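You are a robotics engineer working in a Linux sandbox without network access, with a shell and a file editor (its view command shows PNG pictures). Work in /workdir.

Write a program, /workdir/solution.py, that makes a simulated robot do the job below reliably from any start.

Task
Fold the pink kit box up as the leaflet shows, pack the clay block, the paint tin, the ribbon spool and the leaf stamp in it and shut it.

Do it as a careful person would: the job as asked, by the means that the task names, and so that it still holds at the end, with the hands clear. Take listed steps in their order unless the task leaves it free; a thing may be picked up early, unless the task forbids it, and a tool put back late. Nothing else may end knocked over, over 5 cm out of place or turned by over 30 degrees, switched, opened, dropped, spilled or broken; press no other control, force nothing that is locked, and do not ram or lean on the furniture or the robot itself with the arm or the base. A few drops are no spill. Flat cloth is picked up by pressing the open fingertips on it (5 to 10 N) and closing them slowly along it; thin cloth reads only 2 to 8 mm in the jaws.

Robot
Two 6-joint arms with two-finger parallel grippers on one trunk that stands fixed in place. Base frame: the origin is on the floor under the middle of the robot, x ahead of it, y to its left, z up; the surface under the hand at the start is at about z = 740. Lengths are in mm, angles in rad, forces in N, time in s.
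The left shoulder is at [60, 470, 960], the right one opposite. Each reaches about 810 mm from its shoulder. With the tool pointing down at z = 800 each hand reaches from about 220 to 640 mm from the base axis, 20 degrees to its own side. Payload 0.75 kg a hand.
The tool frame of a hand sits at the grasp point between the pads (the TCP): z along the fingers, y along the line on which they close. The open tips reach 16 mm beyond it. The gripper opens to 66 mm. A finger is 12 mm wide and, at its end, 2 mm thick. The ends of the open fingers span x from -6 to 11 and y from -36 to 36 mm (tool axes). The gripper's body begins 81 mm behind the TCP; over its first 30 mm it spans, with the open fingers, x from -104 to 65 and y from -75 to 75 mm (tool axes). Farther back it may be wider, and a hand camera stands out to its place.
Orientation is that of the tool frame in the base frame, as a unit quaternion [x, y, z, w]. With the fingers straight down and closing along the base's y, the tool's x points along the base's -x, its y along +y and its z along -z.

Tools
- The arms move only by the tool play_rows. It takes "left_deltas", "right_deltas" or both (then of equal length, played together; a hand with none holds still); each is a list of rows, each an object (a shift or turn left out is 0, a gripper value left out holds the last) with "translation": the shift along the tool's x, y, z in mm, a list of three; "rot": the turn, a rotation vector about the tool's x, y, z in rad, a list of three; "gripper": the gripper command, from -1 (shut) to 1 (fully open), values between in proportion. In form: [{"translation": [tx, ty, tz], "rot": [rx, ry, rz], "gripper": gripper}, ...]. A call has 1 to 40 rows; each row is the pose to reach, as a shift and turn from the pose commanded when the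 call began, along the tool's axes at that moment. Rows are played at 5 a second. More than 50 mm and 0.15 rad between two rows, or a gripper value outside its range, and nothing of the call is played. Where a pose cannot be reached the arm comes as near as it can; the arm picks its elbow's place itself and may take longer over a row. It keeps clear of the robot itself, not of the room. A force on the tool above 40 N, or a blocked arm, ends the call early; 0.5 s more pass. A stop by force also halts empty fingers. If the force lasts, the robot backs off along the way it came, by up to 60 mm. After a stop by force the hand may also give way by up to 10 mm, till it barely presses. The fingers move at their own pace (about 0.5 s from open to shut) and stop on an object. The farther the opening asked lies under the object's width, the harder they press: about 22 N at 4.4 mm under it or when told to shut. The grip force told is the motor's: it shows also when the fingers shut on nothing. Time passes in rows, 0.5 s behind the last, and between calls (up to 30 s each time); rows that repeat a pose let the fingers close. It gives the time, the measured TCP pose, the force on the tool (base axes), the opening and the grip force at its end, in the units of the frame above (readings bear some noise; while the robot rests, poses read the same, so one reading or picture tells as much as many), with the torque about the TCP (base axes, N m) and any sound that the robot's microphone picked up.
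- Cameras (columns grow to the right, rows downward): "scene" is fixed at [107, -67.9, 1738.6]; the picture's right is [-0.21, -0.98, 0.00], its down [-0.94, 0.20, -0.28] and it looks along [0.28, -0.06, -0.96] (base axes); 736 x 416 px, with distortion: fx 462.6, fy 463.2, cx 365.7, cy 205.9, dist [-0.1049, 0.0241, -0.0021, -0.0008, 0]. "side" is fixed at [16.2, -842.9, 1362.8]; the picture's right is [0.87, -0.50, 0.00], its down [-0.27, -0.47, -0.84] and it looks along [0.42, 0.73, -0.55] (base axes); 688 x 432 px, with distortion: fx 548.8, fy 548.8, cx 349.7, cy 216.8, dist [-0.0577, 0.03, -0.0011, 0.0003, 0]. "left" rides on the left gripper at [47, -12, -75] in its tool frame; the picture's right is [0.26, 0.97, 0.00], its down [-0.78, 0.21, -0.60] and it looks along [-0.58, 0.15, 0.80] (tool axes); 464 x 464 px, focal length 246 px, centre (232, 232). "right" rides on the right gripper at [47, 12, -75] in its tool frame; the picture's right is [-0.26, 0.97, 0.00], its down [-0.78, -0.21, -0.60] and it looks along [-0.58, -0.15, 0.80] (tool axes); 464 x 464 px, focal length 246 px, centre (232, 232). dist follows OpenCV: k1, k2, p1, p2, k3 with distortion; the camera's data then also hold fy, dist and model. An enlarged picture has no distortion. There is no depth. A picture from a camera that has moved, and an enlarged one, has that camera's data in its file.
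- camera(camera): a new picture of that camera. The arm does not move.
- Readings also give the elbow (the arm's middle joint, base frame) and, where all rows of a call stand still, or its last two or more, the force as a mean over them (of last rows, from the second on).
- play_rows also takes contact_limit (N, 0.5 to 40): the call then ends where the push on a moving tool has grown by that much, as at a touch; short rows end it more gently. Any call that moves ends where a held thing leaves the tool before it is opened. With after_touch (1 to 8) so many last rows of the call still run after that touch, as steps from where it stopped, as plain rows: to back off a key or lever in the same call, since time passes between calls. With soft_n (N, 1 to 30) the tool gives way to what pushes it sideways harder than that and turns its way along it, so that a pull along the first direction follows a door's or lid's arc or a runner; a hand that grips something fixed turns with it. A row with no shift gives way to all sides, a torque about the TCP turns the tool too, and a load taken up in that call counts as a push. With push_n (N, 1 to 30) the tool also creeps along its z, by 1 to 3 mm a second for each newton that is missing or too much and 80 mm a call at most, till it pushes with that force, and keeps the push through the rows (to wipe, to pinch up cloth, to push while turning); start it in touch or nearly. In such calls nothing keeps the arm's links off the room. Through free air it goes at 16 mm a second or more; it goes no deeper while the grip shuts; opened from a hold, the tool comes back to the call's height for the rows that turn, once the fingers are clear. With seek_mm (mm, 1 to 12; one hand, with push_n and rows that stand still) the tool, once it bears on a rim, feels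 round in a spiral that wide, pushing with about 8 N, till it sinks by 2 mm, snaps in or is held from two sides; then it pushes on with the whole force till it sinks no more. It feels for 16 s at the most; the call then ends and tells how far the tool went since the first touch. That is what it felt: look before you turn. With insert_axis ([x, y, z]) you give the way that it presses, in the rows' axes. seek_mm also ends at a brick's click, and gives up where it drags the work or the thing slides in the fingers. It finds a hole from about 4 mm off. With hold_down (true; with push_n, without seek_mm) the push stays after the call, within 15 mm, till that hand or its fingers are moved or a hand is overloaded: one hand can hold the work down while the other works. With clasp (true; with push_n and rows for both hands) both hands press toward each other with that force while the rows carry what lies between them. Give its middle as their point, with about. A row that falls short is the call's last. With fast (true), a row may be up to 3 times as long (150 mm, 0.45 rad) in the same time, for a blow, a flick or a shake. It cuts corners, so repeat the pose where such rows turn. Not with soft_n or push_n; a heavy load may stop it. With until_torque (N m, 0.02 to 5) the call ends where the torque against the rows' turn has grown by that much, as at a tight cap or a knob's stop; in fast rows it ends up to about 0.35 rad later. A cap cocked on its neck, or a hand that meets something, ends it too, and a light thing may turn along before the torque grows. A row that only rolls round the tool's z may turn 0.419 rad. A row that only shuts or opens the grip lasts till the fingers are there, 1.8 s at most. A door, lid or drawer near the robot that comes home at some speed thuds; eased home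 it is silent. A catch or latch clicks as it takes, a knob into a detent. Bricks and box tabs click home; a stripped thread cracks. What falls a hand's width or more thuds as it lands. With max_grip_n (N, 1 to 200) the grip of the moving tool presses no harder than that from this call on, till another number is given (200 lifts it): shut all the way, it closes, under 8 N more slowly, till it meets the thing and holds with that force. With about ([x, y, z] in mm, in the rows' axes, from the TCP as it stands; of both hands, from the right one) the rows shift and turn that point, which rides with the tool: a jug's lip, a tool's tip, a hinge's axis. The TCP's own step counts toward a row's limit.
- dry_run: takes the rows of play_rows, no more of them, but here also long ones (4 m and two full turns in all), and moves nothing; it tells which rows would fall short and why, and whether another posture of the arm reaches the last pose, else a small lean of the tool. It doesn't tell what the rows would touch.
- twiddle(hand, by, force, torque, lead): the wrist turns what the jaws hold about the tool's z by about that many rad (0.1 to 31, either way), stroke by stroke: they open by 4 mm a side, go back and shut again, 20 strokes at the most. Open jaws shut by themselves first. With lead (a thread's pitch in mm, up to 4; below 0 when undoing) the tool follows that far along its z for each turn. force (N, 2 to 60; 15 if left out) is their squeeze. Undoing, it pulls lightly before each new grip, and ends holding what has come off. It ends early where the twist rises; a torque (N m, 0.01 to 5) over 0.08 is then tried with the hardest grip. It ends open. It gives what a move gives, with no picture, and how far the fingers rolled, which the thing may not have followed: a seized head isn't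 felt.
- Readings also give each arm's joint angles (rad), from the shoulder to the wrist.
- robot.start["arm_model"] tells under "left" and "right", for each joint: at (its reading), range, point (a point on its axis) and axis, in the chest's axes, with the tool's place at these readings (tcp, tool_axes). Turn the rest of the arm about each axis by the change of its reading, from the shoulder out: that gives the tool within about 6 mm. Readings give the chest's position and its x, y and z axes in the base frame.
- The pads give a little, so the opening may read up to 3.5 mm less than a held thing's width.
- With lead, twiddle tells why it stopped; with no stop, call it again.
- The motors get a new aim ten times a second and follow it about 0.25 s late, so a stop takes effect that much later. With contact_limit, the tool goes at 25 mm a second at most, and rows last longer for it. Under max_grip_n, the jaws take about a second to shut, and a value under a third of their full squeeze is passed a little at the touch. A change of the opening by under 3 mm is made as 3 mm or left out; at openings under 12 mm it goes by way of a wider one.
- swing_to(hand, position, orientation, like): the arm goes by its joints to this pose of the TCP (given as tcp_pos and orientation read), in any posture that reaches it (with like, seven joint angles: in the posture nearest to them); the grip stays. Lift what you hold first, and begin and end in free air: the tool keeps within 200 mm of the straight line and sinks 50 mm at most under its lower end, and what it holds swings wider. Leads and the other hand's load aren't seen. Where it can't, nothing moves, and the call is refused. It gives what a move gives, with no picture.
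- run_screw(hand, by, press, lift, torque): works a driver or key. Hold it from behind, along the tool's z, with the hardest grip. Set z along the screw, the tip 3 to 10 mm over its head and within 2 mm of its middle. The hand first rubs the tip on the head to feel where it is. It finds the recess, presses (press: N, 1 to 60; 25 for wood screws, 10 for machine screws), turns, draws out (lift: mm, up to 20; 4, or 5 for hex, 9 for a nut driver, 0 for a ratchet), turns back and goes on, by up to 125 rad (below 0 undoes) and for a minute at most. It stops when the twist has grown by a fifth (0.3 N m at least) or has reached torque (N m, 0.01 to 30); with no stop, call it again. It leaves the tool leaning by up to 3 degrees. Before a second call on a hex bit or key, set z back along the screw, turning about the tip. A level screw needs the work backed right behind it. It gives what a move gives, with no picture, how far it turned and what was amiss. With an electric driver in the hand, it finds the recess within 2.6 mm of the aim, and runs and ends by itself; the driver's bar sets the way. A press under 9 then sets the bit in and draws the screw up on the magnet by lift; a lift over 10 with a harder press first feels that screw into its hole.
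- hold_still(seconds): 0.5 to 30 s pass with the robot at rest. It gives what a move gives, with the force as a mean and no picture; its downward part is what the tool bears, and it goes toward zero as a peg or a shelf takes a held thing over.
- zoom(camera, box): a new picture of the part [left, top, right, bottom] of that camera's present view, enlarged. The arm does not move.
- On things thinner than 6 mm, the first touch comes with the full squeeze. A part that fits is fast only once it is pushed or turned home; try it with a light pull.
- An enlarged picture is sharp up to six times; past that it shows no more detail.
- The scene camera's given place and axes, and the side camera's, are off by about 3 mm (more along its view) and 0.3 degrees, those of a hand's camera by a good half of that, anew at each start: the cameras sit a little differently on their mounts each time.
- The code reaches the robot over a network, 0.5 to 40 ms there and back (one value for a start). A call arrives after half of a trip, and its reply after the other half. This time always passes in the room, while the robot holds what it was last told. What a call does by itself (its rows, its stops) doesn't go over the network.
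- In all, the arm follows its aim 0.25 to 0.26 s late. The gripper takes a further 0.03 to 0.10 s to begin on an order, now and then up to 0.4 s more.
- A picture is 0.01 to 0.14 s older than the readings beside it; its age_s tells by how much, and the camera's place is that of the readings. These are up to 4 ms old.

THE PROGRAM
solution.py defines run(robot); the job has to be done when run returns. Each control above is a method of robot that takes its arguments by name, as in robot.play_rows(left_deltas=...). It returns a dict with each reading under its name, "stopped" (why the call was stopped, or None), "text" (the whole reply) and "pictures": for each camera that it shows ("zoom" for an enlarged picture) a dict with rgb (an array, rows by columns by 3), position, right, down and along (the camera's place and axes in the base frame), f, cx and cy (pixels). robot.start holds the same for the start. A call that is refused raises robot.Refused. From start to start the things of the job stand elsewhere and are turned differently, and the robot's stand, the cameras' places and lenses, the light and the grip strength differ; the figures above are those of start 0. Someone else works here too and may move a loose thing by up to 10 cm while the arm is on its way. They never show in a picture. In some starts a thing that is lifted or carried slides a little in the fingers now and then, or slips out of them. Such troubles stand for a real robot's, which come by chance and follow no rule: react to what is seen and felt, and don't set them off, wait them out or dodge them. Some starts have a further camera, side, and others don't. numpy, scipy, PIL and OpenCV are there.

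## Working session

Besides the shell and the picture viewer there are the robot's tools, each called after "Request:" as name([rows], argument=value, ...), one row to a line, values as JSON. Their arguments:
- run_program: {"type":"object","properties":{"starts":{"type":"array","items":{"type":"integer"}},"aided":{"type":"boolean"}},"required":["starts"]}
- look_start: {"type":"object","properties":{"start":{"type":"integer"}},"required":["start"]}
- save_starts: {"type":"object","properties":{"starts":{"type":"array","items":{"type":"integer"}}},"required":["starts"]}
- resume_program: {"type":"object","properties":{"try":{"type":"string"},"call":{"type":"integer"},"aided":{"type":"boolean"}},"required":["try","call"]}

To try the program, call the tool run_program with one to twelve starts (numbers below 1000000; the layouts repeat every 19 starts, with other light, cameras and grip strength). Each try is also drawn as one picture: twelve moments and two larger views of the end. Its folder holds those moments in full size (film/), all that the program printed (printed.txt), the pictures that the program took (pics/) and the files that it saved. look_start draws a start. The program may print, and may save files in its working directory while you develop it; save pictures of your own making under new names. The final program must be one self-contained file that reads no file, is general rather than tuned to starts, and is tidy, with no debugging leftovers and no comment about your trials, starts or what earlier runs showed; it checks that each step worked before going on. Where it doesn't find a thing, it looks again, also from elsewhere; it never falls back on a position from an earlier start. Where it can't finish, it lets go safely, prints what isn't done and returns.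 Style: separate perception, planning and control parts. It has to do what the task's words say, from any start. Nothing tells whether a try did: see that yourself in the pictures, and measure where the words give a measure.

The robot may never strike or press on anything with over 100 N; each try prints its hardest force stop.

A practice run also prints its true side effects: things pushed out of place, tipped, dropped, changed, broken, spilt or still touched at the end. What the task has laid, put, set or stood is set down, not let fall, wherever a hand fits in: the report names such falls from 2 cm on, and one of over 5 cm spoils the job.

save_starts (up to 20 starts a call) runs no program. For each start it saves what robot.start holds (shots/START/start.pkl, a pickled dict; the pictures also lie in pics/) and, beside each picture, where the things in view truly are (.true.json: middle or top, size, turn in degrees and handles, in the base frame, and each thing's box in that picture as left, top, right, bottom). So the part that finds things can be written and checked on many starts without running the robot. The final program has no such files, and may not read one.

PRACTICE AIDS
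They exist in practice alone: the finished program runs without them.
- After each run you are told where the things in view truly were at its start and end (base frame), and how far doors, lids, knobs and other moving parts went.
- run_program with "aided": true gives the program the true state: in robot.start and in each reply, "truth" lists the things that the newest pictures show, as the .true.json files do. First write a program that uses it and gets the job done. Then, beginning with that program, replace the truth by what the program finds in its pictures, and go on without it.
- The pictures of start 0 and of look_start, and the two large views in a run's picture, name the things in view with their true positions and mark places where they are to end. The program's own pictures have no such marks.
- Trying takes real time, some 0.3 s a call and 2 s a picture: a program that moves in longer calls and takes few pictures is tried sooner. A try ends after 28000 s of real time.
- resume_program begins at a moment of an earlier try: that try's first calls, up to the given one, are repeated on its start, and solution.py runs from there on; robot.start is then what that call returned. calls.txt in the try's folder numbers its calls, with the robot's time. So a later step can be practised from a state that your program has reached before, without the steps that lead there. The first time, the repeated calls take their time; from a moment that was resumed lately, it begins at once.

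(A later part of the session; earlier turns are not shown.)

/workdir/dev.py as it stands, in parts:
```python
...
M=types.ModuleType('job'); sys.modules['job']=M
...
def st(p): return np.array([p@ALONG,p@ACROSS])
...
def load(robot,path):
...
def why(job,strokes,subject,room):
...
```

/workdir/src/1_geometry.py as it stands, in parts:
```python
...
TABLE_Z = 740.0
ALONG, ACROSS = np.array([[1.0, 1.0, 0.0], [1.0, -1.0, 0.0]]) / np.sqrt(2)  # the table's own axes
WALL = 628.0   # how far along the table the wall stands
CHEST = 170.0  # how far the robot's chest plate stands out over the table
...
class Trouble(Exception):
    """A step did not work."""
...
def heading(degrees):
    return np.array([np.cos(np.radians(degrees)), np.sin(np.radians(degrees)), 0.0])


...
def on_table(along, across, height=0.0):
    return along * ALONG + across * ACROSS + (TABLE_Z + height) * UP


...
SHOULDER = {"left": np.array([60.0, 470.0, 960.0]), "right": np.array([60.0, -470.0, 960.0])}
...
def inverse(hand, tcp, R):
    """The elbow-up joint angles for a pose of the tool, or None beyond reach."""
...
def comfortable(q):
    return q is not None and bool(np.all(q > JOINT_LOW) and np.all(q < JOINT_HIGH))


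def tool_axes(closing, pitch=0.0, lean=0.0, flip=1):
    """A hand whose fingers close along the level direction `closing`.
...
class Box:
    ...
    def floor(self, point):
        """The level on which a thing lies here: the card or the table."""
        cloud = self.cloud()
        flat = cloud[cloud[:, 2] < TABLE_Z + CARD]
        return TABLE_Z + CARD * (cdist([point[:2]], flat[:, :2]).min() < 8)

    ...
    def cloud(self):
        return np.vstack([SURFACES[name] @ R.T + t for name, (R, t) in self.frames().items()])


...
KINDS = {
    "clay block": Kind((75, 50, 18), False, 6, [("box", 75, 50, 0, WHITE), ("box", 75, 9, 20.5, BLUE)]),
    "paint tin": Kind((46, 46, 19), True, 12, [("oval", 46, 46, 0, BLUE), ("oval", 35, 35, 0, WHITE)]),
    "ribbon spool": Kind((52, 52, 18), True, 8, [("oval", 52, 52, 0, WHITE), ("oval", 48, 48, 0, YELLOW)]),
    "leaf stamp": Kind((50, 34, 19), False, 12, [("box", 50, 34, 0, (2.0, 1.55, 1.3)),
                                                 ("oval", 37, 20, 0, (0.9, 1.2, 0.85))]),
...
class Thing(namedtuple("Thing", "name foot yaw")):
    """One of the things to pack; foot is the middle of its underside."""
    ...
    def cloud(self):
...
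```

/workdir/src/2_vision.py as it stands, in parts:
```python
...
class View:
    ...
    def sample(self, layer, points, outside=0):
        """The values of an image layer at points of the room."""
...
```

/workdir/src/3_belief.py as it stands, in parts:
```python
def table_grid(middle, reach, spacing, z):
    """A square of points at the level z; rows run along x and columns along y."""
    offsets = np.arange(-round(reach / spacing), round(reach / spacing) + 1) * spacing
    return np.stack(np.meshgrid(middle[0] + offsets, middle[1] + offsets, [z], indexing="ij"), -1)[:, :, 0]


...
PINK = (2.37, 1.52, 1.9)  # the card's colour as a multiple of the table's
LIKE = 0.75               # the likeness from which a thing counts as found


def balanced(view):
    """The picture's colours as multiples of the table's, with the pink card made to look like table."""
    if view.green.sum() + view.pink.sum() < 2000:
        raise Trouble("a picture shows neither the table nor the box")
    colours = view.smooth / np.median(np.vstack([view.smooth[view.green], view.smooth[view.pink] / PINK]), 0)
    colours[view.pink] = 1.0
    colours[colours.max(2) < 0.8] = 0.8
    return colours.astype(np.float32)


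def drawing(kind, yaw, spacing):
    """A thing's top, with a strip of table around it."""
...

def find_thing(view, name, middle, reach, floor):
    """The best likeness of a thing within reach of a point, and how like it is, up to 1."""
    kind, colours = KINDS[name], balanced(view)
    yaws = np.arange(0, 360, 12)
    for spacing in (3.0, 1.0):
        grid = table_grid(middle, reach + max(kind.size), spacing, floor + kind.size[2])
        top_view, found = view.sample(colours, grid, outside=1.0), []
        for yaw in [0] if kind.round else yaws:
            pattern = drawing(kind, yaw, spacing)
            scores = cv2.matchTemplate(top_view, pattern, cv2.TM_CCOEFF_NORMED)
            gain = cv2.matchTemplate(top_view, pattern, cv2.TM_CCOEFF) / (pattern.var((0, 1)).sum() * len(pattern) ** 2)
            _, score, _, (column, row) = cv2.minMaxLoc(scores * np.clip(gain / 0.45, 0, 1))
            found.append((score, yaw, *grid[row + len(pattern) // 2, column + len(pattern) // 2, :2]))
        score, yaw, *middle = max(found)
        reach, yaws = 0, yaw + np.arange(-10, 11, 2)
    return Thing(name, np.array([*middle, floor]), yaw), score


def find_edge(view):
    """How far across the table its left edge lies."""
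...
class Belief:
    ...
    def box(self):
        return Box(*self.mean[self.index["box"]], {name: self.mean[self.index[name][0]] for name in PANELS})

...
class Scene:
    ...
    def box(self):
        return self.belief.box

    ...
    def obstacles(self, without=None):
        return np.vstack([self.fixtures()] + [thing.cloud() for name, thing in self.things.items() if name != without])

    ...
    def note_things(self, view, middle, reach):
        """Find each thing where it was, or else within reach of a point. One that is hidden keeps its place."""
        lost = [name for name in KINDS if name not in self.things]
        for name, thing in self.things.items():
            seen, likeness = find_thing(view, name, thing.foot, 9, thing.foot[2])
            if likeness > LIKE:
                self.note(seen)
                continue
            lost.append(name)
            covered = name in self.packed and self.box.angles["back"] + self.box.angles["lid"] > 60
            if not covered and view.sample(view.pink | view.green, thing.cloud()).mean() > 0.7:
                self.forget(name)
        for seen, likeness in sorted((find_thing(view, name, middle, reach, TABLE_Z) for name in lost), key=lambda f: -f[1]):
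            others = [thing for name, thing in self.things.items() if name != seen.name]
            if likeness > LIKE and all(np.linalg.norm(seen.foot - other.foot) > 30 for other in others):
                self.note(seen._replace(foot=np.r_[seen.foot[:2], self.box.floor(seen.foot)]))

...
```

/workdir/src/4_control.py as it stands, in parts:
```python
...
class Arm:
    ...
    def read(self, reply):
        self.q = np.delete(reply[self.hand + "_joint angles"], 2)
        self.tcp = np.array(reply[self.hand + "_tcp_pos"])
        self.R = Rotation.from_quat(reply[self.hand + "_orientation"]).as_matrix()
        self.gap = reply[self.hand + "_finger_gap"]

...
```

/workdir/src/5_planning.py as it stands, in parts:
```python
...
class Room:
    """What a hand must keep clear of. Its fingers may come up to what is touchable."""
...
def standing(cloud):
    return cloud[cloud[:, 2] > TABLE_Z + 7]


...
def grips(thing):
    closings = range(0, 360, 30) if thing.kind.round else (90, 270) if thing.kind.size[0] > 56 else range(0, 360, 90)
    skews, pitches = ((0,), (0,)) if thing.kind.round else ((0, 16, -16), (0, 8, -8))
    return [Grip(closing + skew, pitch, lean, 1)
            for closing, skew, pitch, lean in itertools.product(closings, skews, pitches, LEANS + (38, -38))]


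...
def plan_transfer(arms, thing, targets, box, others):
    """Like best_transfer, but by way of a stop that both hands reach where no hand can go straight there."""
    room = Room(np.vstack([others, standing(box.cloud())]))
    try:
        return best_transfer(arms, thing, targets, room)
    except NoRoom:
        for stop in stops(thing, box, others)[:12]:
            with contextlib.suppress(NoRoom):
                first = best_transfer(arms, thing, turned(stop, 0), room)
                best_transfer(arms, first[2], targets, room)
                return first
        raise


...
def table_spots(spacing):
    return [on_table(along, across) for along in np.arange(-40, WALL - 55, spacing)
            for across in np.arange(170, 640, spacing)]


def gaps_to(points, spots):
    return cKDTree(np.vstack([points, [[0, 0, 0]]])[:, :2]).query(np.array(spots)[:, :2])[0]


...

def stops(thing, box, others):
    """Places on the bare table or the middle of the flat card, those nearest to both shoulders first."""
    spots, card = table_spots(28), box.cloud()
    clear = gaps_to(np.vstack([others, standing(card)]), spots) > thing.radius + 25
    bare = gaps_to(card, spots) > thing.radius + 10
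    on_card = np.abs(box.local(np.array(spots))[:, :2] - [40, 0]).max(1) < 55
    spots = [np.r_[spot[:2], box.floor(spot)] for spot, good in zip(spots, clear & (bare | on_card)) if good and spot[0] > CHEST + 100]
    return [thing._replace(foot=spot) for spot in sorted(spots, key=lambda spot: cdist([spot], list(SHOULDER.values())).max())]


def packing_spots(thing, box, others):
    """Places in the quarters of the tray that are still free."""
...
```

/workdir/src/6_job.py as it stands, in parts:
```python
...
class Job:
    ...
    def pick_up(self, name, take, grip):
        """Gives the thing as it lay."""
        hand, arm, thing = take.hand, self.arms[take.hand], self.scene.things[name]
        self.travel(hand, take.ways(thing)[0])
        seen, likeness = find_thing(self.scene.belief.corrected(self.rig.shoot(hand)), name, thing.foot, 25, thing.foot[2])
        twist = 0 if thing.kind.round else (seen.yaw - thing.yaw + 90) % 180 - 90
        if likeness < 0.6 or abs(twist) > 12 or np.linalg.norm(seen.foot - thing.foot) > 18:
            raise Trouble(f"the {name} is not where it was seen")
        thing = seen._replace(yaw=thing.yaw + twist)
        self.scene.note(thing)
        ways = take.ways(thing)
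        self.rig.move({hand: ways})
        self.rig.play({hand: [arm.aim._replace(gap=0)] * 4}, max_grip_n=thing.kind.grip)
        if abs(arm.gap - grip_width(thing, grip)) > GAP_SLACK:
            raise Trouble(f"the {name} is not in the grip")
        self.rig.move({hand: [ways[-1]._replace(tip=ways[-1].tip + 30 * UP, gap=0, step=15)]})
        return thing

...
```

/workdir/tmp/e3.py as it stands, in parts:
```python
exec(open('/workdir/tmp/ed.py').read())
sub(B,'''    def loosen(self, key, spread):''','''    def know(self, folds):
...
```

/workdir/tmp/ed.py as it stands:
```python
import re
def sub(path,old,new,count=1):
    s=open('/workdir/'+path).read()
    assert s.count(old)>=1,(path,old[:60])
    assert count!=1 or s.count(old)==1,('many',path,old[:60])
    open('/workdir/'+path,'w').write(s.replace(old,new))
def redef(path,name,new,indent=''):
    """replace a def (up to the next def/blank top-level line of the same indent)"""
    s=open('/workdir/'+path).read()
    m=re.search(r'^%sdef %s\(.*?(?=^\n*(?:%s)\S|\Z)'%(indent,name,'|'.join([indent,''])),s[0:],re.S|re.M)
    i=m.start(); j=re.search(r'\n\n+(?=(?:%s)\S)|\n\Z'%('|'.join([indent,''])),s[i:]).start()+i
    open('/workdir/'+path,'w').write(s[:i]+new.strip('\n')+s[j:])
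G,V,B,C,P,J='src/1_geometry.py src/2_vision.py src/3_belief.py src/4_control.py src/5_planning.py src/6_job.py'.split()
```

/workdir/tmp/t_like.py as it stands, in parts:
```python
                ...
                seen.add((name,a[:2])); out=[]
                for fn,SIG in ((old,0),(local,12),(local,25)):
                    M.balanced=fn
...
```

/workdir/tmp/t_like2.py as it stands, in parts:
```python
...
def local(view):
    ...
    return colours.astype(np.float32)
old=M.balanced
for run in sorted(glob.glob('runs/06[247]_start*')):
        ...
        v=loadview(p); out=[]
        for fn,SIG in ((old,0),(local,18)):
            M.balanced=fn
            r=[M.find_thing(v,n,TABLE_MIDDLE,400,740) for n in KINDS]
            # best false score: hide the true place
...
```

View /workdir/tmp/v.png

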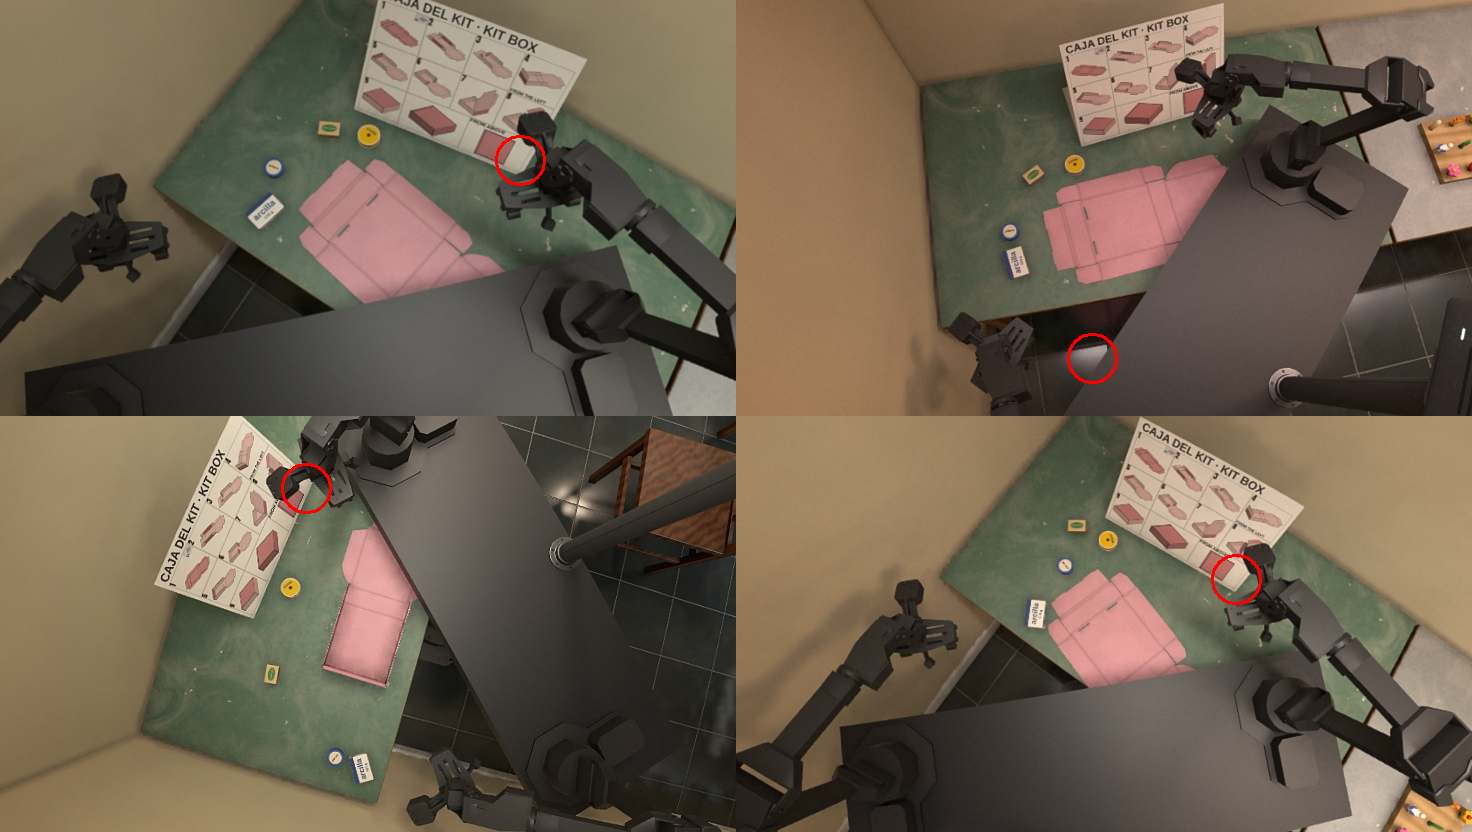

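```bash
cd /workdir && cat > tmp/e1.py <<'E'
exec(open('/workdir/tmp/ed.py').read())
redef(B,'balanced','''def balanced(view):
    """The picture's colours as multiples of the table's nearby, with the pink card made to look like table."""
    if view.green.sum() + view.pink.sum() < 2000:
        raise Trouble("a picture shows neither the table nor the box")
    colours = view.smooth / np.median(np.vstack([view.smooth[view.green], view.smooth[view.pink] / PINK]), 0)
    light, share = (cv2.GaussianBlur(np.float32(layer), (0, 0), SHADOW_WIDTH * view.focal[0] / (view.origin[2] - TABLE_Z))
                    for layer in (colours.mean(2) * view.green, view.green))
    colours *= ((share + 0.02) / (light + 0.02))[..., None]
    colours[view.pink] = 1.0
    colours[colours.max(2) < 0.8] = 0.8
    return colours.astype(np.float32)''')
sub(B,'''LIKE = 0.75               # the likeness from which a thing counts as found
''','''LIKE = 0.75               # the likeness from which a thing counts as found
SHADOW_WIDTH = 18
''')
redef(B,'find_thing','''def find_thing(view, name, middle, reach, floor):
    """The best likeness of a thing on the table or the card within reach of a point, and how like it is, up to 1."""
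    kind, colours = KINDS[name], balanced(view)
    yaws = np.arange(0, 360, 12)
    for spacing in (3.0, 1.0):
        grid = table_grid(middle, reach + max(kind.size), spacing, floor + kind.size[2])
        top_view, found = view.sample(colours, grid, outside=1.0), []
        ground = np.float32(view.sample(view.green | view.pink, grid))
        for yaw in [0] if kind.round else yaws:
            pattern = drawing(kind, yaw, spacing)
            strip = np.float32(np.all(pattern == 1, 2))
            scores = cv2.matchTemplate(top_view, pattern, cv2.TM_CCOEFF_NORMED)
            gain = cv2.matchTemplate(top_view, pattern, cv2.TM_CCOEFF) / (pattern.var((0, 1)).sum() * len(pattern) ** 2)
            grounded = cv2.matchTemplate(ground, strip, cv2.TM_CCORR) / strip.sum()
            _, score, _, (column, row) = cv2.minMaxLoc(scores * np.clip(gain / 0.45, 0, 1) * np.clip(grounded + 0.5, 0, 1))
            found.append((score, yaw, *grid[row + len(pattern) // 2, column + len(pattern) // 2, :2]))
        score, yaw, *middle = max(found)
        reach, yaws = 0, yaw + np.arange(-10, 11, 2)
    return Thing(name, np.array([*middle, floor]), yaw), score''')
E
python3 tmp/e1.py; sed -i 's/for fn,SIG in ((old,0),(local,18)):/for fn,SIG in ((old,0),):/' tmp/t_like2.py; sed -i 's/for fn,SIG in ((old,0),(local,12),(local,25)):/for fn,SIG in ((old,0),):/' tmp/t_like.py; python3 tmp/t_like2.py 2>&1 | paste - - - | cut -c1-150;  python3 tmp/t_like.py 2>&1 | awk '{print $3,$4,$6,$7}' | sort -k3 -n | head -14; rm -f log.txt
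```

```text
062_start0/ 019 95 93 89 89 / 80 60 27 38	062_start0/ 321 93 93 89 89 / 76 60 26 39	062_start0/ 608 93 93 89 89 / 79 60 28 39
062_start1/ 019 95 94 90 89 / 60 42 15 37	062_start1/ 290 93 93 90 89 / 61 41 15 37	062_start1/ 470 93 91 71 89 / 60 46 16 37
062_start3/ 019 93 93 89 87 / 61 45 11 35	062_start3/ 149 93 94 89 86 / 59 48 12 35	062_start3/ 279 93 94 89 87 / 59 48 12 35
062_start4/ 019 95 94 90 89 / 56 50 18 36	062_start4/ 256 95 92 85 89 / 56 42 18 40	062_start4/ 419 90 91 84 89 / 55 50 18 36
062_start5/ 019 95 92 90 88 / 60 50 20 34	062_start5/ 333 94 94 27 46 / 67 52 26 39	062_start5/ 404 93 94 27 47 / 67 52 25 39
062_start6/ 019 94 94 89 90 / 58 63 17 39	062_start6/ 306 92 94 90 90 / 58 73 17 38	062_start6/ 508 93 93 24 89 / 58 65 17 37
064_start0/ 019 95 93 89 89 / 80 60 28 38	064_start0/ 113 93 93 89 89 / 77 60 27 39	064_start0/ 167 93 93 89 89 / 73 60 24 39
064_start10 019 94 94 89 88 / 69 53 18 38	064_start10 044 94 94 89 88 / 73 54 16 38	064_start10 044 94 94 89 88 / 73 54 16 38
064_start5/ 019 95 92 90 88 / 60 50 20 36	064_start5/ 147 94 93 90 88 / 60 50 21 35	064_start5/ 370 95 93 90 88 / 60 50 21 35
064_start6/ 019 94 94 89 90 / 58 63 17 36	064_start6/ 115 91 94 90 90 / 58 74 16 38	064_start6/ 187 91 94 90 90 / 58 63 16 40
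064_start7/ 019 95 93 89 88 / 78 47 22 37	064_start7/ 115 94 92 87 88 / 75 47 19 38	064_start7/ 204 94 92 86 88 / 76 47 19 37
064_start8/ 019 94 93 89 87 / 55 55 14 40	064_start8/ 168 54 93 89 86 / 57 65 16 39	064_start8/ 336 53 92 89 86 / 56 69 14 39
064_start9/ 019 94 92 89 85 / 65 56 20 39	064_start9/ 110 95 92 89 85 / 66 55 19 39	064_start9/ 164 95 92 89 84 / 64 55 18 39
067_start0/ 019 95 93 89 89 / 80 60 27 38	067_start0/ 235 94 93 89 89 / 80 60 27 39	067_start0/ 371 95 93 89 89 / 73 60 26 39
067_start5/ 019 95 92 90 88 / 60 50 20 34	067_start5/ 237 95 94 90 88 / 61 52 21 34	067_start5/ 384 94 93 90 88 / 60 52 21 35
067_start6/ 019 94 94 89 90 / 58 63 17 36	067_start6/ 253 92 94 90 90 / 59 72 16 38	067_start6/ 402 87 89 38 90 / 58 74 16 38
067_start7/ 019 95 93 89 88 / 78 47 22 37	067_start7/ 287 95 92 87 88 / 77 54 19 38	067_start7/ 439 95 92 87 88 / 77 52 21 37
067_start8/ 019 94 93 89 87 / 55 55 14 40	067_start8/ 307 94 93 89 86 / 54 65 13 40	067_start8/ 436 88 94 84 87 / 54 60 13 39
067_start9/ 019 94 92 89 85 / 65 56 20 39	067_start9/ 236 95 93 89 85 / 63 55 20 39	067_start9/ 373 95 93 89 84 / 64 55 17 38
stamp 0.80 0.28 (0.22)
spool 0.64 0.67 (0.49)
spool 0.66 0.68 (0.48)
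tin 0.53 0.68 (0.44)
stamp 0.75 0.71 (0.27)
block 0.72 0.76 (0.55)
block 0.74 0.76 (0.56)
block 0.74 0.76 (0.57)
block 0.72 0.77 (0.55)
spool 0.61 0.77 (0.55)
stamp 0.81 0.78 (0.29)
stamp 0.86 0.78 (0.25)
spool 0.73 0.79 (0.47)
block 0.74 0.80 (0.55)
```

```bash
cd /workdir && cat > tmp/e1.py <<'E'
exec(open('/workdir/tmp/ed.py').read())
sub(B,'''        ground = np.float32(view.sample(view.green | view.pink, grid))
''','')
sub(B,'''            strip = np.float32(np.all(pattern == 1, 2))
''','')
sub(B,'''            grounded = cv2.matchTemplate(ground, strip, cv2.TM_CCORR) / strip.sum()
''','')
sub(B,''' * np.clip(grounded + 0.5, 0, 1))''',')')
sub(B,'''a thing on the table or the card within''','a thing within')
sub(B,'''            if likeness > LIKE and all(np.linalg.norm(seen.foot - other.foot) > 30 for other in others):''',
'''            on_the_table = seen.foot @ ALONG > -20 and seen.foot @ ACROSS > self.edge - 10
            if likeness > LIKE and on_the_table and all(np.linalg.norm(seen.foot - other.foot) > 30 for other in others):''')
sub(J,'likeness < 0.6','likeness < 0.5')
sub(P,'np.arange(-40, WALL - 55, spacing)','np.arange(20, WALL - 55, spacing)')
sub(P,'LEANS + (38, -38))]','LEANS + (38, -38, 45, -45, 52, -52))]')
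E
python3 tmp/e1.py; cat tmp/dry.py | head -60; cat tmp/mc.sh; cat > tmp/t_far.py <<'E'
import os,sys; os.environ['PAR']='1'
exec(open('/workdir/dev.py').read())
L=lambda *a:None
job,n=pickle.load(open('runs/067_start8/ck_back.pkl','rb'))
rng=np.random.default_rng(1)
base=dict(job.scene.loose)
for name,s,t,yaw in [('leaf stamp',432,612,266)]+[(nm,*(np.array(c)+100*np.array([np.cos(a),np.sin(a)])),rng.uniform(0,180)) for nm,c in (('leaf stamp',(380,505)),('paint tin',(420,390)),('clay block',(560,265))) for a in np.radians([-20,10,40,70,100])]:
    if s>590: continue
    th=Thing(name,on_table(s,t),yaw); job.scene.loose={name:th}; t0=time.time()
    d=[round(np.linalg.norm((th.foot-p)[:2])) for p in SHOULDER.values()]
    try:
        r=M.plan_transfer(job.arms,th,packing_spots(th,job.box,job.scene.obstacles(name)),job.box,job.scene.obstacles(name)); print(name,round(s),round(t),d,r[0].hand,tuple(r[1]),st(r[2].foot),'%.0fs'%(time.time()-t0))
    except Trouble as e: print(name,round(s),round(t),d,e,'%.0fs'%(time.time()-t0))
E
python3 tmp/t_far.py; rm -f log.txt
```

```text
"""plan stages offline (dry.py start stages [seed]): the fake robot plays the rows; looks confirm the first guess"""
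import sys,os; sys.path.insert(0,'/workdir/tmp'); ck=os.path.abspath(sys.argv[1]) if sys.argv[1].endswith('pkl') else None
wd='/tmp/d%d'%os.getpid() if os.environ.get('PAR') else '/tmp'; os.makedirs(wd,exist_ok=True); os.chdir(wd)
from fake import Fake
exec(open('/workdir/dev.py').read())
os.environ['PAR']='1'; f=Fake(2 if ck else int(sys.argv[1])); open('log.txt','w'); J=[]
if os.environ.get('Q'): QUIET.append(1)
seed=int(os.environ.get('SEED',0)); rng=np.random.default_rng(seed)
T={t['name']:t for t in f.start['truth']}
def choose(s,shots,g,*a):
    for n,a in g[0].items(): s.reset(n,a+rng.normal(0,1.2)*bool(seed)*(a>40),1)
    return True
M.Belief.choose=choose; M.Belief.observe=lambda s,shot:M.Fit(0,0,999,1,0); M.Scene.shows=lambda *a:True
M.Scene.take_in=lambda *a:True; M.ROLLED_WALL=M.GAP_SLACK=M.MOST_LAG=99; M.Rig.shoot=lambda s,c:None; M.Belief.corrected=lambda *a:None
M.find_thing=lambda v,n,*a:(J[0].scene.things[n],1)
def seat(job,f=M.Job.seat_tabs): job.rig.clicks=2; f(job)
M.Job.seat_tabs=seat
ex=M.Belief.expect
def expect(s,b,sp): d=rng.uniform(-1,1,3)*[5,5,2.5]*bool(seed); ex(s,b.moved(b.x+d[0],b.y+d[1],b.yaw+d[2]),sp)
M.Belief.expect=expect
def put(job):
    J.append(job)
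    if ck:
        for h,A in job.arms.items(): P=forward(h,A.loaded+A.lead); f.cmd[h]=(P.tcp,P.R)
    else:
        t=T['pink kit box']; ex(job.scene.belief,Box(*t['centre'][:2],t['yaw']-90),1)
        for n in KINDS: job.scene.loose[n]=Thing(n,np.array([*T[n]['centre'][:2],740.]),T[n]['yaw'])
        job.scene.leaflet=pickle.load(open('/workdir/tmp/leaflets.pkl','rb'))[int(sys.argv[1])]
        job.scene.edge=pickle.load(open('/workdir/tmp/table_edges.pkl','rb'))[int(sys.argv[1])]; B=job.scene.belief
        if seed:
            for h in HANDS: B.mean[B.index[h]]=rng.normal(size=14)*B.ARM*0.7
    if len(sys.argv)>3: exec(sys.argv[3],globals()|{'job':job})
job=stages(f,[put]+sys.argv[2].split(','),ck)
#!/bin/bash
# mc.sh "starts" stages [seed-offset] : dry runs, one line each
for s in $1; do echo $s; done | xargs -P2 -I{} bash -c "echo {} \$(OMP_NUM_THREADS=1 OPENBLAS_NUM_THREADS=1 PAR=1 Q=1 SEED=\$(( ${3:-0} ? ${3:-0}+{} : 0 )) python3 /workdir/tmp/dry.py {} $2 2>&1 | cut -c1-170 | uniq | tail -3 | tr '\n' '|')"
leaf stamp 432 612 [904, 760] no hand can take the leaf stamp to its place 1s
leaf stamp 474 471 [767, 770] no hand can take the leaf stamp to its place 1s
leaf stamp 478 522 [819, 782] no hand can take the leaf stamp to its place 1s
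leaf stamp 457 569 [863, 771] no hand can take the leaf stamp to its place 1s
leaf stamp 414 599 [890, 739] no hand can take the leaf stamp to its place 1s
leaf stamp 363 603 [893, 691] right (90, -8, -38, 1) [324.1 326.5] 0s
paint tin 514 356 [661, 804] left (330, 0, -30, 1) [256.5 344.7] 1s
paint tin 518 407 [712, 809] left (270, 0, -45, 1) [248.2 340.7] 1s
paint tin 497 454 [754, 791] no hand can take the paint tin to its place 1s
paint tin 454 484 [778, 752] no hand can take the paint tin to its place 1s
paint tin 403 488 [779, 702] right (120, 0, -38, 1) [304.4 253.1] 1s
clay block 543 363 [675, 833] no hand can take the clay block to its place 1s
```

```bash
cd /workdir && cat > tmp/e1.py <<'E'
exec(open('/workdir/tmp/ed.py').read())
redef(P,'stops','''def stops(thing, box, others):
    """Places on the bare table or the middle of the flat card: those nearest to both shoulders, then some near the thing."""
    spots, card = table_spots(28), box.cloud()
    clear = gaps_to(np.vstack([others, standing(card)]), spots) > thing.radius + 25
    bare = gaps_to(card, spots) > thing.radius + 10
    on_card = np.abs(box.local(np.array(spots))[:, :2] - [40, 0]).max(1) < 55
    spots = np.array([np.r_[spot[:2], box.floor(spot)] for spot, good in zip(spots, clear & (bare | on_card))
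                      if good and spot[0] > CHEST + 100]).reshape(-1, 3)
    reaches = cdist(spots, list(SHOULDER.values()))
    costs = (reaches.max(1), cdist(spots, [thing.foot])[:, 0] + 3 * np.maximum(reaches.min(1) - 690, 0))
    return [thing._replace(foot=spot) for cost in costs for spot in spots[np.argsort(cost)[:12]]]''')
sub(P,'stops(thing, box, others)[:12]:','stops(thing, box, others):')
sub(P,'but by way of a stop that both hands reach where no hand can go straight there','but by way of a stop where no hand can go straight there')
E
python3 tmp/e1.py; python3 tmp/t_far.py; rm -f log.txt
```

```text
leaf stamp 432 612 [904, 760] no hand can take the leaf stamp to its place 2s
leaf stamp 474 471 [767, 770] no hand can take the leaf stamp to its place 2s
leaf stamp 478 522 [819, 782] no hand can take the leaf stamp to its place 2s
leaf stamp 457 569 [863, 771] no hand can take the leaf stamp to its place 2s
leaf stamp 414 599 [890, 739] no hand can take the leaf stamp to its place 2s
leaf stamp 363 603 [893, 691] right (90, -8, -38, 1) [324.1 326.5] 0s
paint tin 514 356 [661, 804] left (330, 0, -30, 1) [256.5 344.7] 1s
paint tin 518 407 [712, 809] left (270, 0, -45, 1) [248.2 340.7] 1s
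paint tin 497 454 [754, 791] no hand can take the paint tin to its place 1s
paint tin 454 484 [778, 752] no hand can take the paint tin to its place 1s
paint tin 403 488 [779, 702] right (120, 0, -38, 1) [304.4 253.1] 1s
clay block 543 363 [675, 833] no hand can take the clay block to its place 1s
```

```bash
cd /workdir && cat > tmp/t_far2.py <<'E'
import os,sys; os.environ['PAR']='1'
exec(open('/workdir/dev.py').read())
L=lambda *a:None
job,n=pickle.load(open('runs/067_start8/ck_back.pkl','rb'))
for name,s,t,yaw in [('leaf stamp',432,612,266),('paint tin',454,484,0)]:
    th=Thing(name,on_table(s,t),yaw); job.scene.loose={name:th}
    room=Room(np.vstack([job.scene.obstacles(name),standing(job.box.cloud())]))
    ss=[Stroke('right',partial(grip_ways,grip=g,slack=22,rise=72),0) for g in grips(th)]
    print(name); why(job,ss,th,room)
    print(np.degrees(job.scene.belief.mean[job.scene.belief.index['right']][:8]))
E
python3 tmp/t_far2.py; rm -f log.txt
```

```text
leaf stamp
right {'grip': Grip(closing=16, pitch=0, lean=52, flip=1), 'slack': 22, 'rise': 72} slack -0.25 way2 q2 table -12@2,6
right {'grip': Grip(closing=16, pitch=-8, lean=52, flip=1), 'slack': 22, 'rise': 72} slack -0.16 way2 q2 table -7@2,6
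right {'grip': Grip(closing=196, pitch=8, lean=-52, flip=1), 'slack': 22, 'rise': 72} slack -0.18 way2 q2 table 14@2,4
[ 1.8  0.1 -0.5 -3.5 -3.3  1.2  0.1  0.1]
paint tin
right {'grip': Grip(closing=120, pitch=0, lean=-52, flip=1), 'slack': 22, 'rise': 72} slack -0.12 way2 q2 table 10@2,4
right {'grip': Grip(closing=300, pitch=0, lean=45, flip=1), 'slack': 22, 'rise': 72} slack -0.22 way2 q2 table 7@2,6
right {'grip': Grip(closing=300, pitch=0, lean=52, flip=1), 'slack': 22, 'rise': 72} slack -0.11 way2 q2 table -12@2,6
[ 1.8  0.1 -0.5 -3.5 -3.3  1.2  0.1  0.1]
```

```bash
cd /workdir && python3 -c "
import pickle;d=pickle.load(open('shots/0/start.pkl','rb'))
for j in d['arm_model']['right']['joints'] if 'joints' in d['arm_model']['right'] else d['arm_model']['right']: print(j)
"; cat > tmp/t_far3.py <<'E'
import os,sys; os.environ['PAR']='1'
exec(open('/workdir/dev.py').read())
for hi in (1.17,1.2,1.22):
  M.JOINT_HIGH[1]=hi; out=[]
  for z,leans in ((748,(30,38,45,52,56)),(761,(45,52,58,62))):
    for lean in leans:
        R=tool_axes(heading(90),0,-lean) ; R=R if R[0,2]>0 else tool_axes(heading(90),0,lean)
        out.append((z,lean,max(d for d in range(500,830,2) if comfortable(inverse('right',np.array([60+d,-470,z])-R@TIP,R)))))
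  print(hi,out)
E
python3 tmp/t_far3.py
```

```text
at
range
point
axis
slides
tcp
tool_axesTraceback (most recent call last):
  File "/workdir/tmp/t_far3.py", line 8, in <module>
    out.append((z,lean,max(d for d in range(500,830,2) if comfortable(inverse('right',np.array([60+d,-470,z])-R@TIP,R)))))
                       ~~~^^^^^^^^^^^^^^^^^^^^^^^^^^^^^^^^^^^^^^^^^^^^^^^^^^^^^^^^^^^^^^^^^^^^^^^^^^^^^^^^^^^^^^^^^^^^^^
ValueError: max() iterable argument is empty
```

```bash
cd /workdir && python3 -c "
import pickle;d=pickle.load(open('shots/0/start.pkl','rb'))
print(d['arm_model']['right']['range'])
"; sed -i 's/out.append((z,lean,max(\(.*\))))$/out.append((z,lean,max((\1),default=0)))/' tmp/t_far3.py; python3 tmp/t_far3.py
```

```text
[[-3.05433, 3.05433], [-1.81514, 1.22173], [0.0, 0.0], [0.03491, 3.10669], [-3.05433, 3.05433], [-1.8326, 2.19911], [-3.05433, 3.05433]]
1.17 [(748, 30, 692), (748, 38, 712), (748, 45, 724), (748, 52, 0), (748, 56, 0), (761, 45, 730), (761, 52, 740), (761, 58, 0), (761, 62, 0)]
1.2 [(748, 30, 696), (748, 38, 716), (748, 45, 730), (748, 52, 738), (748, 56, 0), (761, 45, 734), (761, 52, 744), (761, 58, 0), (761, 62, 0)]
1.22 [(748, 30, 698), (748, 38, 718), (748, 45, 734), (748, 52, 742), (748, 56, 0), (761, 45, 738), (761, 52, 748), (761, 58, 0), (761, 62, 0)]
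```

```bash
cd /workdir && sed -i 's/LEANS + (38, -38, 45, -45, 52, -52))\]/LEANS + (38, -38, 45, -45))]/' src/5_planning.py; ls runs/067_start0/film; python3 -c "
from PIL import Image
print(Image.open('runs/067_start0/film.png').size)"
```

```text
00_0s.png
01_39s.png
02_93s.png
03_139s.png
04_256s.png
05_367s.png
06_496s.png
07_569s.png
08_638s.png
09_724s.png
10_839s.png
11_935s.png
(1280, 1000)
```

View /workdir/runs/067_start0/film.png

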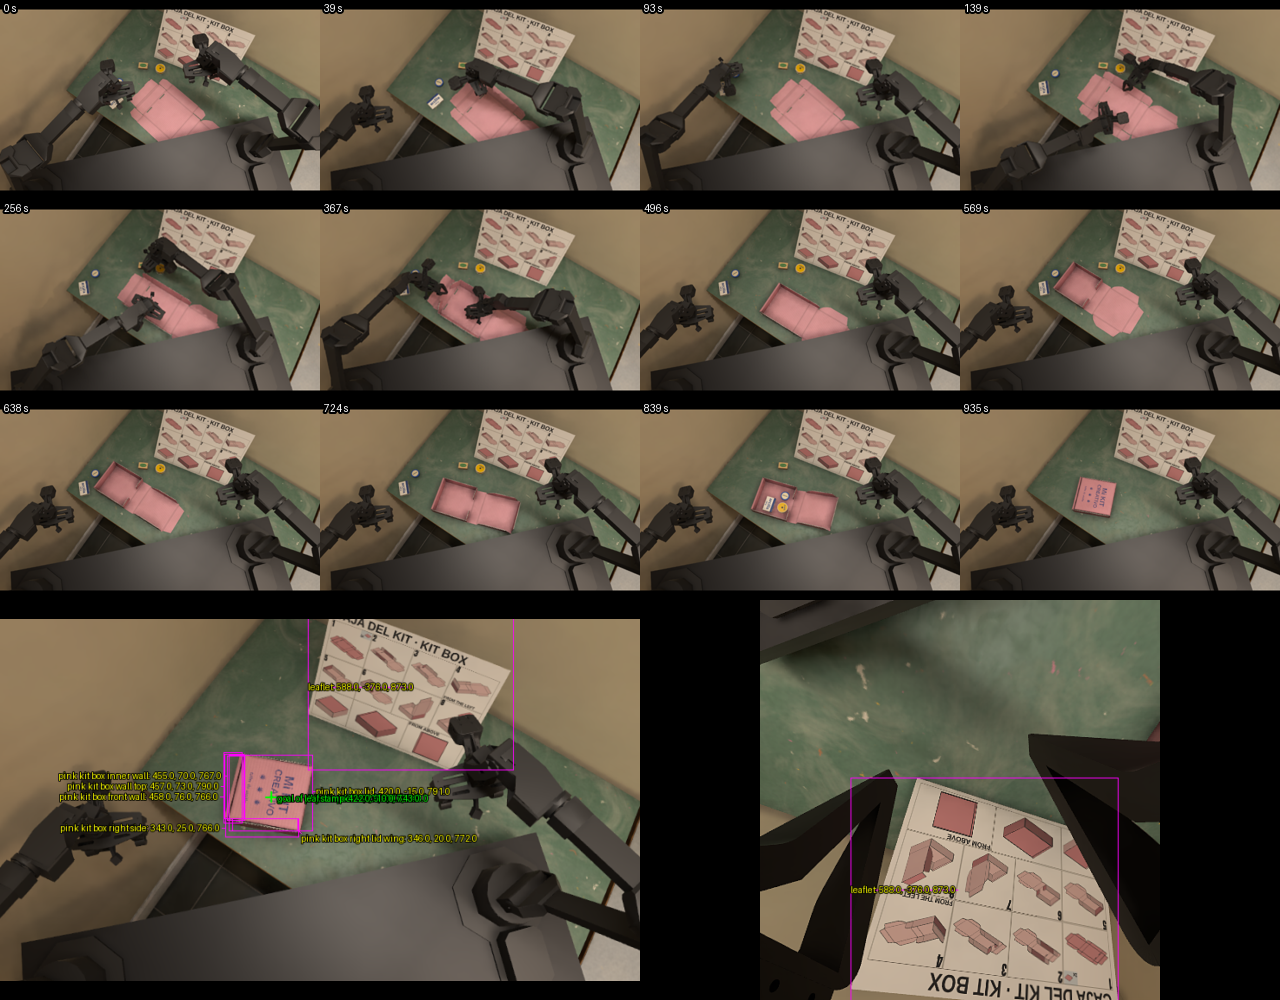

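```bash
cd /workdir && for s in 0 5 6 7 8 9; do echo "== $s: $(grep -h 'click' runs/067_start$s/log.txt | tr '\n' ' ' | cut -c1-200)"; grep -h "cpu" runs/067_start$s/log.txt | cut -c1-150 | awk '{$2="";print}' | grep -v "^begin" | sed 's/err \[[^]]*\]//' | tr '\n' ';' | cut -c1-1500; echo; done
```

```text
== 0:    [199] heard: click, click 
side-  #72 t=182 box [179.4 332.8] 43.9  side-=74/76;side+  #88 t=241 box [180.3 333.4] 44.7  side+=81/78 side-=72/76;fear-  #100 t=287 box [179.3 335.7] 44.1  side+=78/78 side-=67/69 frontE-=68/66;fear+  #112 t=321 box [180. 335.] 44.4  side+=76/76 frontE+=68/66;front  #136 t=383 box [224.1 289.4] 45.3  front=46/44 side+=70/69;roll  #202 t=496 box [217.6 292.9] 45.3  front=90/89 top=86/82 inner=93/97 side+=89/89 side-=89/89 frontE+=90/90 frontE-=90/90;bear-  #215 t=524 box [218.4 293.5] 47.4  backE-=92/94;bear+  #234 t=568 box [396.7 313.3] 44.9  backE+=92/93;wing+  #249 t=604 box [397.3 315.7] 44.6  wing+=91/89;wing-  #264 t=638 box [397.1 317.2] 45.0  wing-=91/91;flap  #279 t=674 box [404.2 314. ] 46.3  flap=75/76;lift  #297 t=724 box [282.2 294.8] 60.2  back=12/12;back  #310 t=757 box [283.4 295.6] 60.7  back=22/24;pack  #359 t=860 box [283.9 295.8] 60.7 ;shut  #386 t=935 box [291.3 305.4] 67.3  back=87/24 lid=93/91 flap=75/88;press  #386 t=935 box [291.3 305.4] 67.3 ;

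== 5:    [210] heard: click, click 
side-  #80 t=186 box [178.4 335.8] 45.1  side-=81/83;side+  #96 t=246 box [178.4 339. ] 44.5  side+=77/78;fear-  #108 t=292 box [177.8 341.1] 46.0  side-=71/71 frontE-=68/64;fear+  #120 t=325 box [178.5 338.9] 46.6  side+=78/75 frontE+=68/66;front  #144 t=389 box [225.2 291. ] 44.3  front=45/44 side+=68/69 frontE-=68/68;roll  #213 t=510 box [221.7 290.7] 44.8  front=90/89 top=86/90 inner=93/89 side+=89/89 side-=89/89 frontE+=90/90 frontE-=90/90;bear-  #226 t=538 box [224.4 295.2] 45.6  backE-=92/94;bear+  #245 t=583 box [398.9 312.7] 46.2  backE+=92/93;wing+  #260 t=618 box [398.7 316. ] 45.8  wing+=90/88;wing-  #275 t=652 box [398.7 316.8] 46.2  wing-=92/91;flap  #291 t=685 box [405.5 308.8] 48.7  flap=75/77;lift  #309 t=729 box [282.6 296.5] 60.4  back=12/13;back  #322 t=762 box [284.3 297.1] 60.8  back=21/24;pack  #370 t=852 box [284.7 297.2] 60.6  backE+=92/91;shut  #397 t=926 box [292.3 305.4] 69.4  back=86/24 lid=104/91 flap=74/88 wing+=94/88;press  #397 t=926 box [292.3 305.4] 69.4 ;

== 6:    [215] heard: click, click 
side-  #80 t=189 box [184.5 334.7] 43.9  side-=81/84;side+  #96 t=249 box [185.9 338.6] 42.8  side+=80/80;fear-  #108 t=291 box [184.6 340.6] 42.9  side-=73/74 frontE-=68/64;fear+  #120 t=325 box [185.2 339.3] 43.2  side+=76/76 frontE+=68/66;front  #144 t=387 box [225.5 288.2] 44.6  front=44/43 side+=70/70 side-=69/71 frontE-=68/68;roll  #218 t=511 box [224.5 293.1] 43.7  front=90/89 top=86/90 inner=93/89 side+=89/89 side-=89/89 frontE+=90/90 frontE-=90/90;bear-  #231 t=539 box [219.4 296. ] 44.5  backE-=92/93;bear+  #250 t=582 box [396.8 309.2] 45.6  backE+=92/93;wing+  #265 t=617 box [396.7 313.5] 45.6  wing+=91/89;wing-  #280 t=650 box [396.6 315.8] 45.9  wing+=94/89 wing-=90/91;flap  #296 t=686 box [403.7 314.3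] 47.1  flap=76/78 wing+=91/89;lift  #314 t=734 box [283.1 298.6] 60.2  back=14/12;back  #327 t=766 box [283.9 299.9] 60.4  back=22/24;pack  #375 t=857 box [284. 299.6] 60.5  wing+=89/89;shut  #402 t=931 box [296.1 307.8] 69.3  back=87/24 lid=84/91 flap=73/88;press  #409 t=976 box [300.2 309.4] 69.3  back=84/24 lid=94/92;

== 7:    [217] heard: click, click 
side-  #91 t=233 box [183.4 332.7] 44.5  side-=74/77;side+  #107 t=293 box [183.1 337.4] 45.4  side+=78/78;fear-  #119 t=339 box [182. 337.9] 45.2  side-=69/71 frontE-=68/66;fear+  #131 t=372 box [183.5 338.1] 44.9  side+=75/75 frontE+=68/66;front  #155 t=435 box [226.3 290.5] 44.7  front=46/44 side+=69/69 side-=65/68;roll  #220 t=547 box [224.8 295.1] 44.7  front=90/90 top=86/80 inner=93/99 side+=89/89 side-=89/89 frontE+=90/90 frontE-=90/90;bear-  #233 t=576 box [220.6 297. ] 45.6  backE-=92/94;bear+  #252 t=620 box [397.8 313.5] 45.2  backE+=92/93;wing+  #269 t=657 box [399.7 317.6] 45.1  wing+=94/91;wing-  #284 t=690 box [399.7 318.9] 45.1  wing-=87/91;flap  #299 t=726 box [406.8 319.6] 45.7  flap=73/75 wing-=91/91;lift  #317 t=774 box [282.6 296.8] 60.0  back=11/13;back  #330 t=807 box [283.9 298. ] 60.3  back=22/24;

== 8:    [235] heard: click, click 
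side-  #81 t=204 box [184.6 354. ] 44.4  side-=73/75;side+  #115 t=301 box [177.1 381.7] 40.7  side+=80/77;fear-  #136 t=369 box [185.7 355.9] 45.4  side+=77/77 side-=68/69 frontE-=68/66;fear+  #148 t=402 box [187.1 354.9] 45.6  frontE+=68/68;front  #172 t=463 box [227.9 290. ] 46.3  front=45/44 side+=76/70 side-=64/66;roll  #238 t=575 box [227.2 294.6] 45.6  front=90/90 top=86/80 inner=93/99 side+=89/89 side-=89/89 frontE+=90/90 frontE-=90/90;bear-  #251 t=602 box [223.5 298.2] 47.1  backE-=92/94;bear+  #270 t=646 box [399.8 343. ] 45.5  backE+=92/92;wing+  #286 t=682 box [400.2 346.1] 45.0  wing+=91/88;wing-  #301 t=714 box [399.7 346.7] 45.3  wing-=91/91;flap  #316 t=746 box [405.2 341.2] 47.2  flap=74/76;lift  #334 t=796 box [285.3 296.6] 59.8  back=13/13;back  #347 t=829 box [287.2 297.1] 60.1  back=20/22 lid=1/-2;

== 9:    [201] heard: click, click 
side-  #72 t=178 box [183.6 334.9] 45.1  side-=73/75;side+  #88 t=238 box [184. 339.2] 45.7  side+=82/79;fear-  #100 t=283 box [183.5 342.6] 45.1  side+=79/79 side-=71/70 frontE-=68/66;fear+  #112 t=316 box [183.9 339.7] 45.8  side+=76/76 side-=69/70 frontE+=68/66;front  #136 t=378 box [225.7 289.1] 45.3  front=44/43 side+=69/70 side-=64/67;roll  #204 t=492 box [222.7 291.4] 45.5  front=90/90 top=86/80 inner=93/99 side+=89/89 side-=89/89 frontE+=90/90 frontE-=90/90;bear-  #217 t=520 box [220.4 295.6] 46.5  backE-=92/94;bear+  #236 t=564 box [398. 315.3] 45.7  backE+=92/93;wing+  #251 t=599 box [398.7 316.4] 45.7  wing+=92/90;wing-  #266 t=633 box [398.7 317.1] 45.8  wing-=89/91;flap  #281 t=664 box [404.4 310.8] 48.3  flap=74/76;lift  #299 t=716 box [283.1 296.1] 59.9  back=15/12 lid=-4/-2;back  #312 t=757 box [285. 297.1] 60.2  back=21/24 lid=1/-3;pack  #360 t=853 box [284.9 297.1] 60.2 ;shut  #387 t=926 box [294.9 306.1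] 68.7  back=87/24 lid=100/91 flap=71/88 wing+=91/89;press  #387 t=926 box [294.9 306.1] 68.7 ;
```

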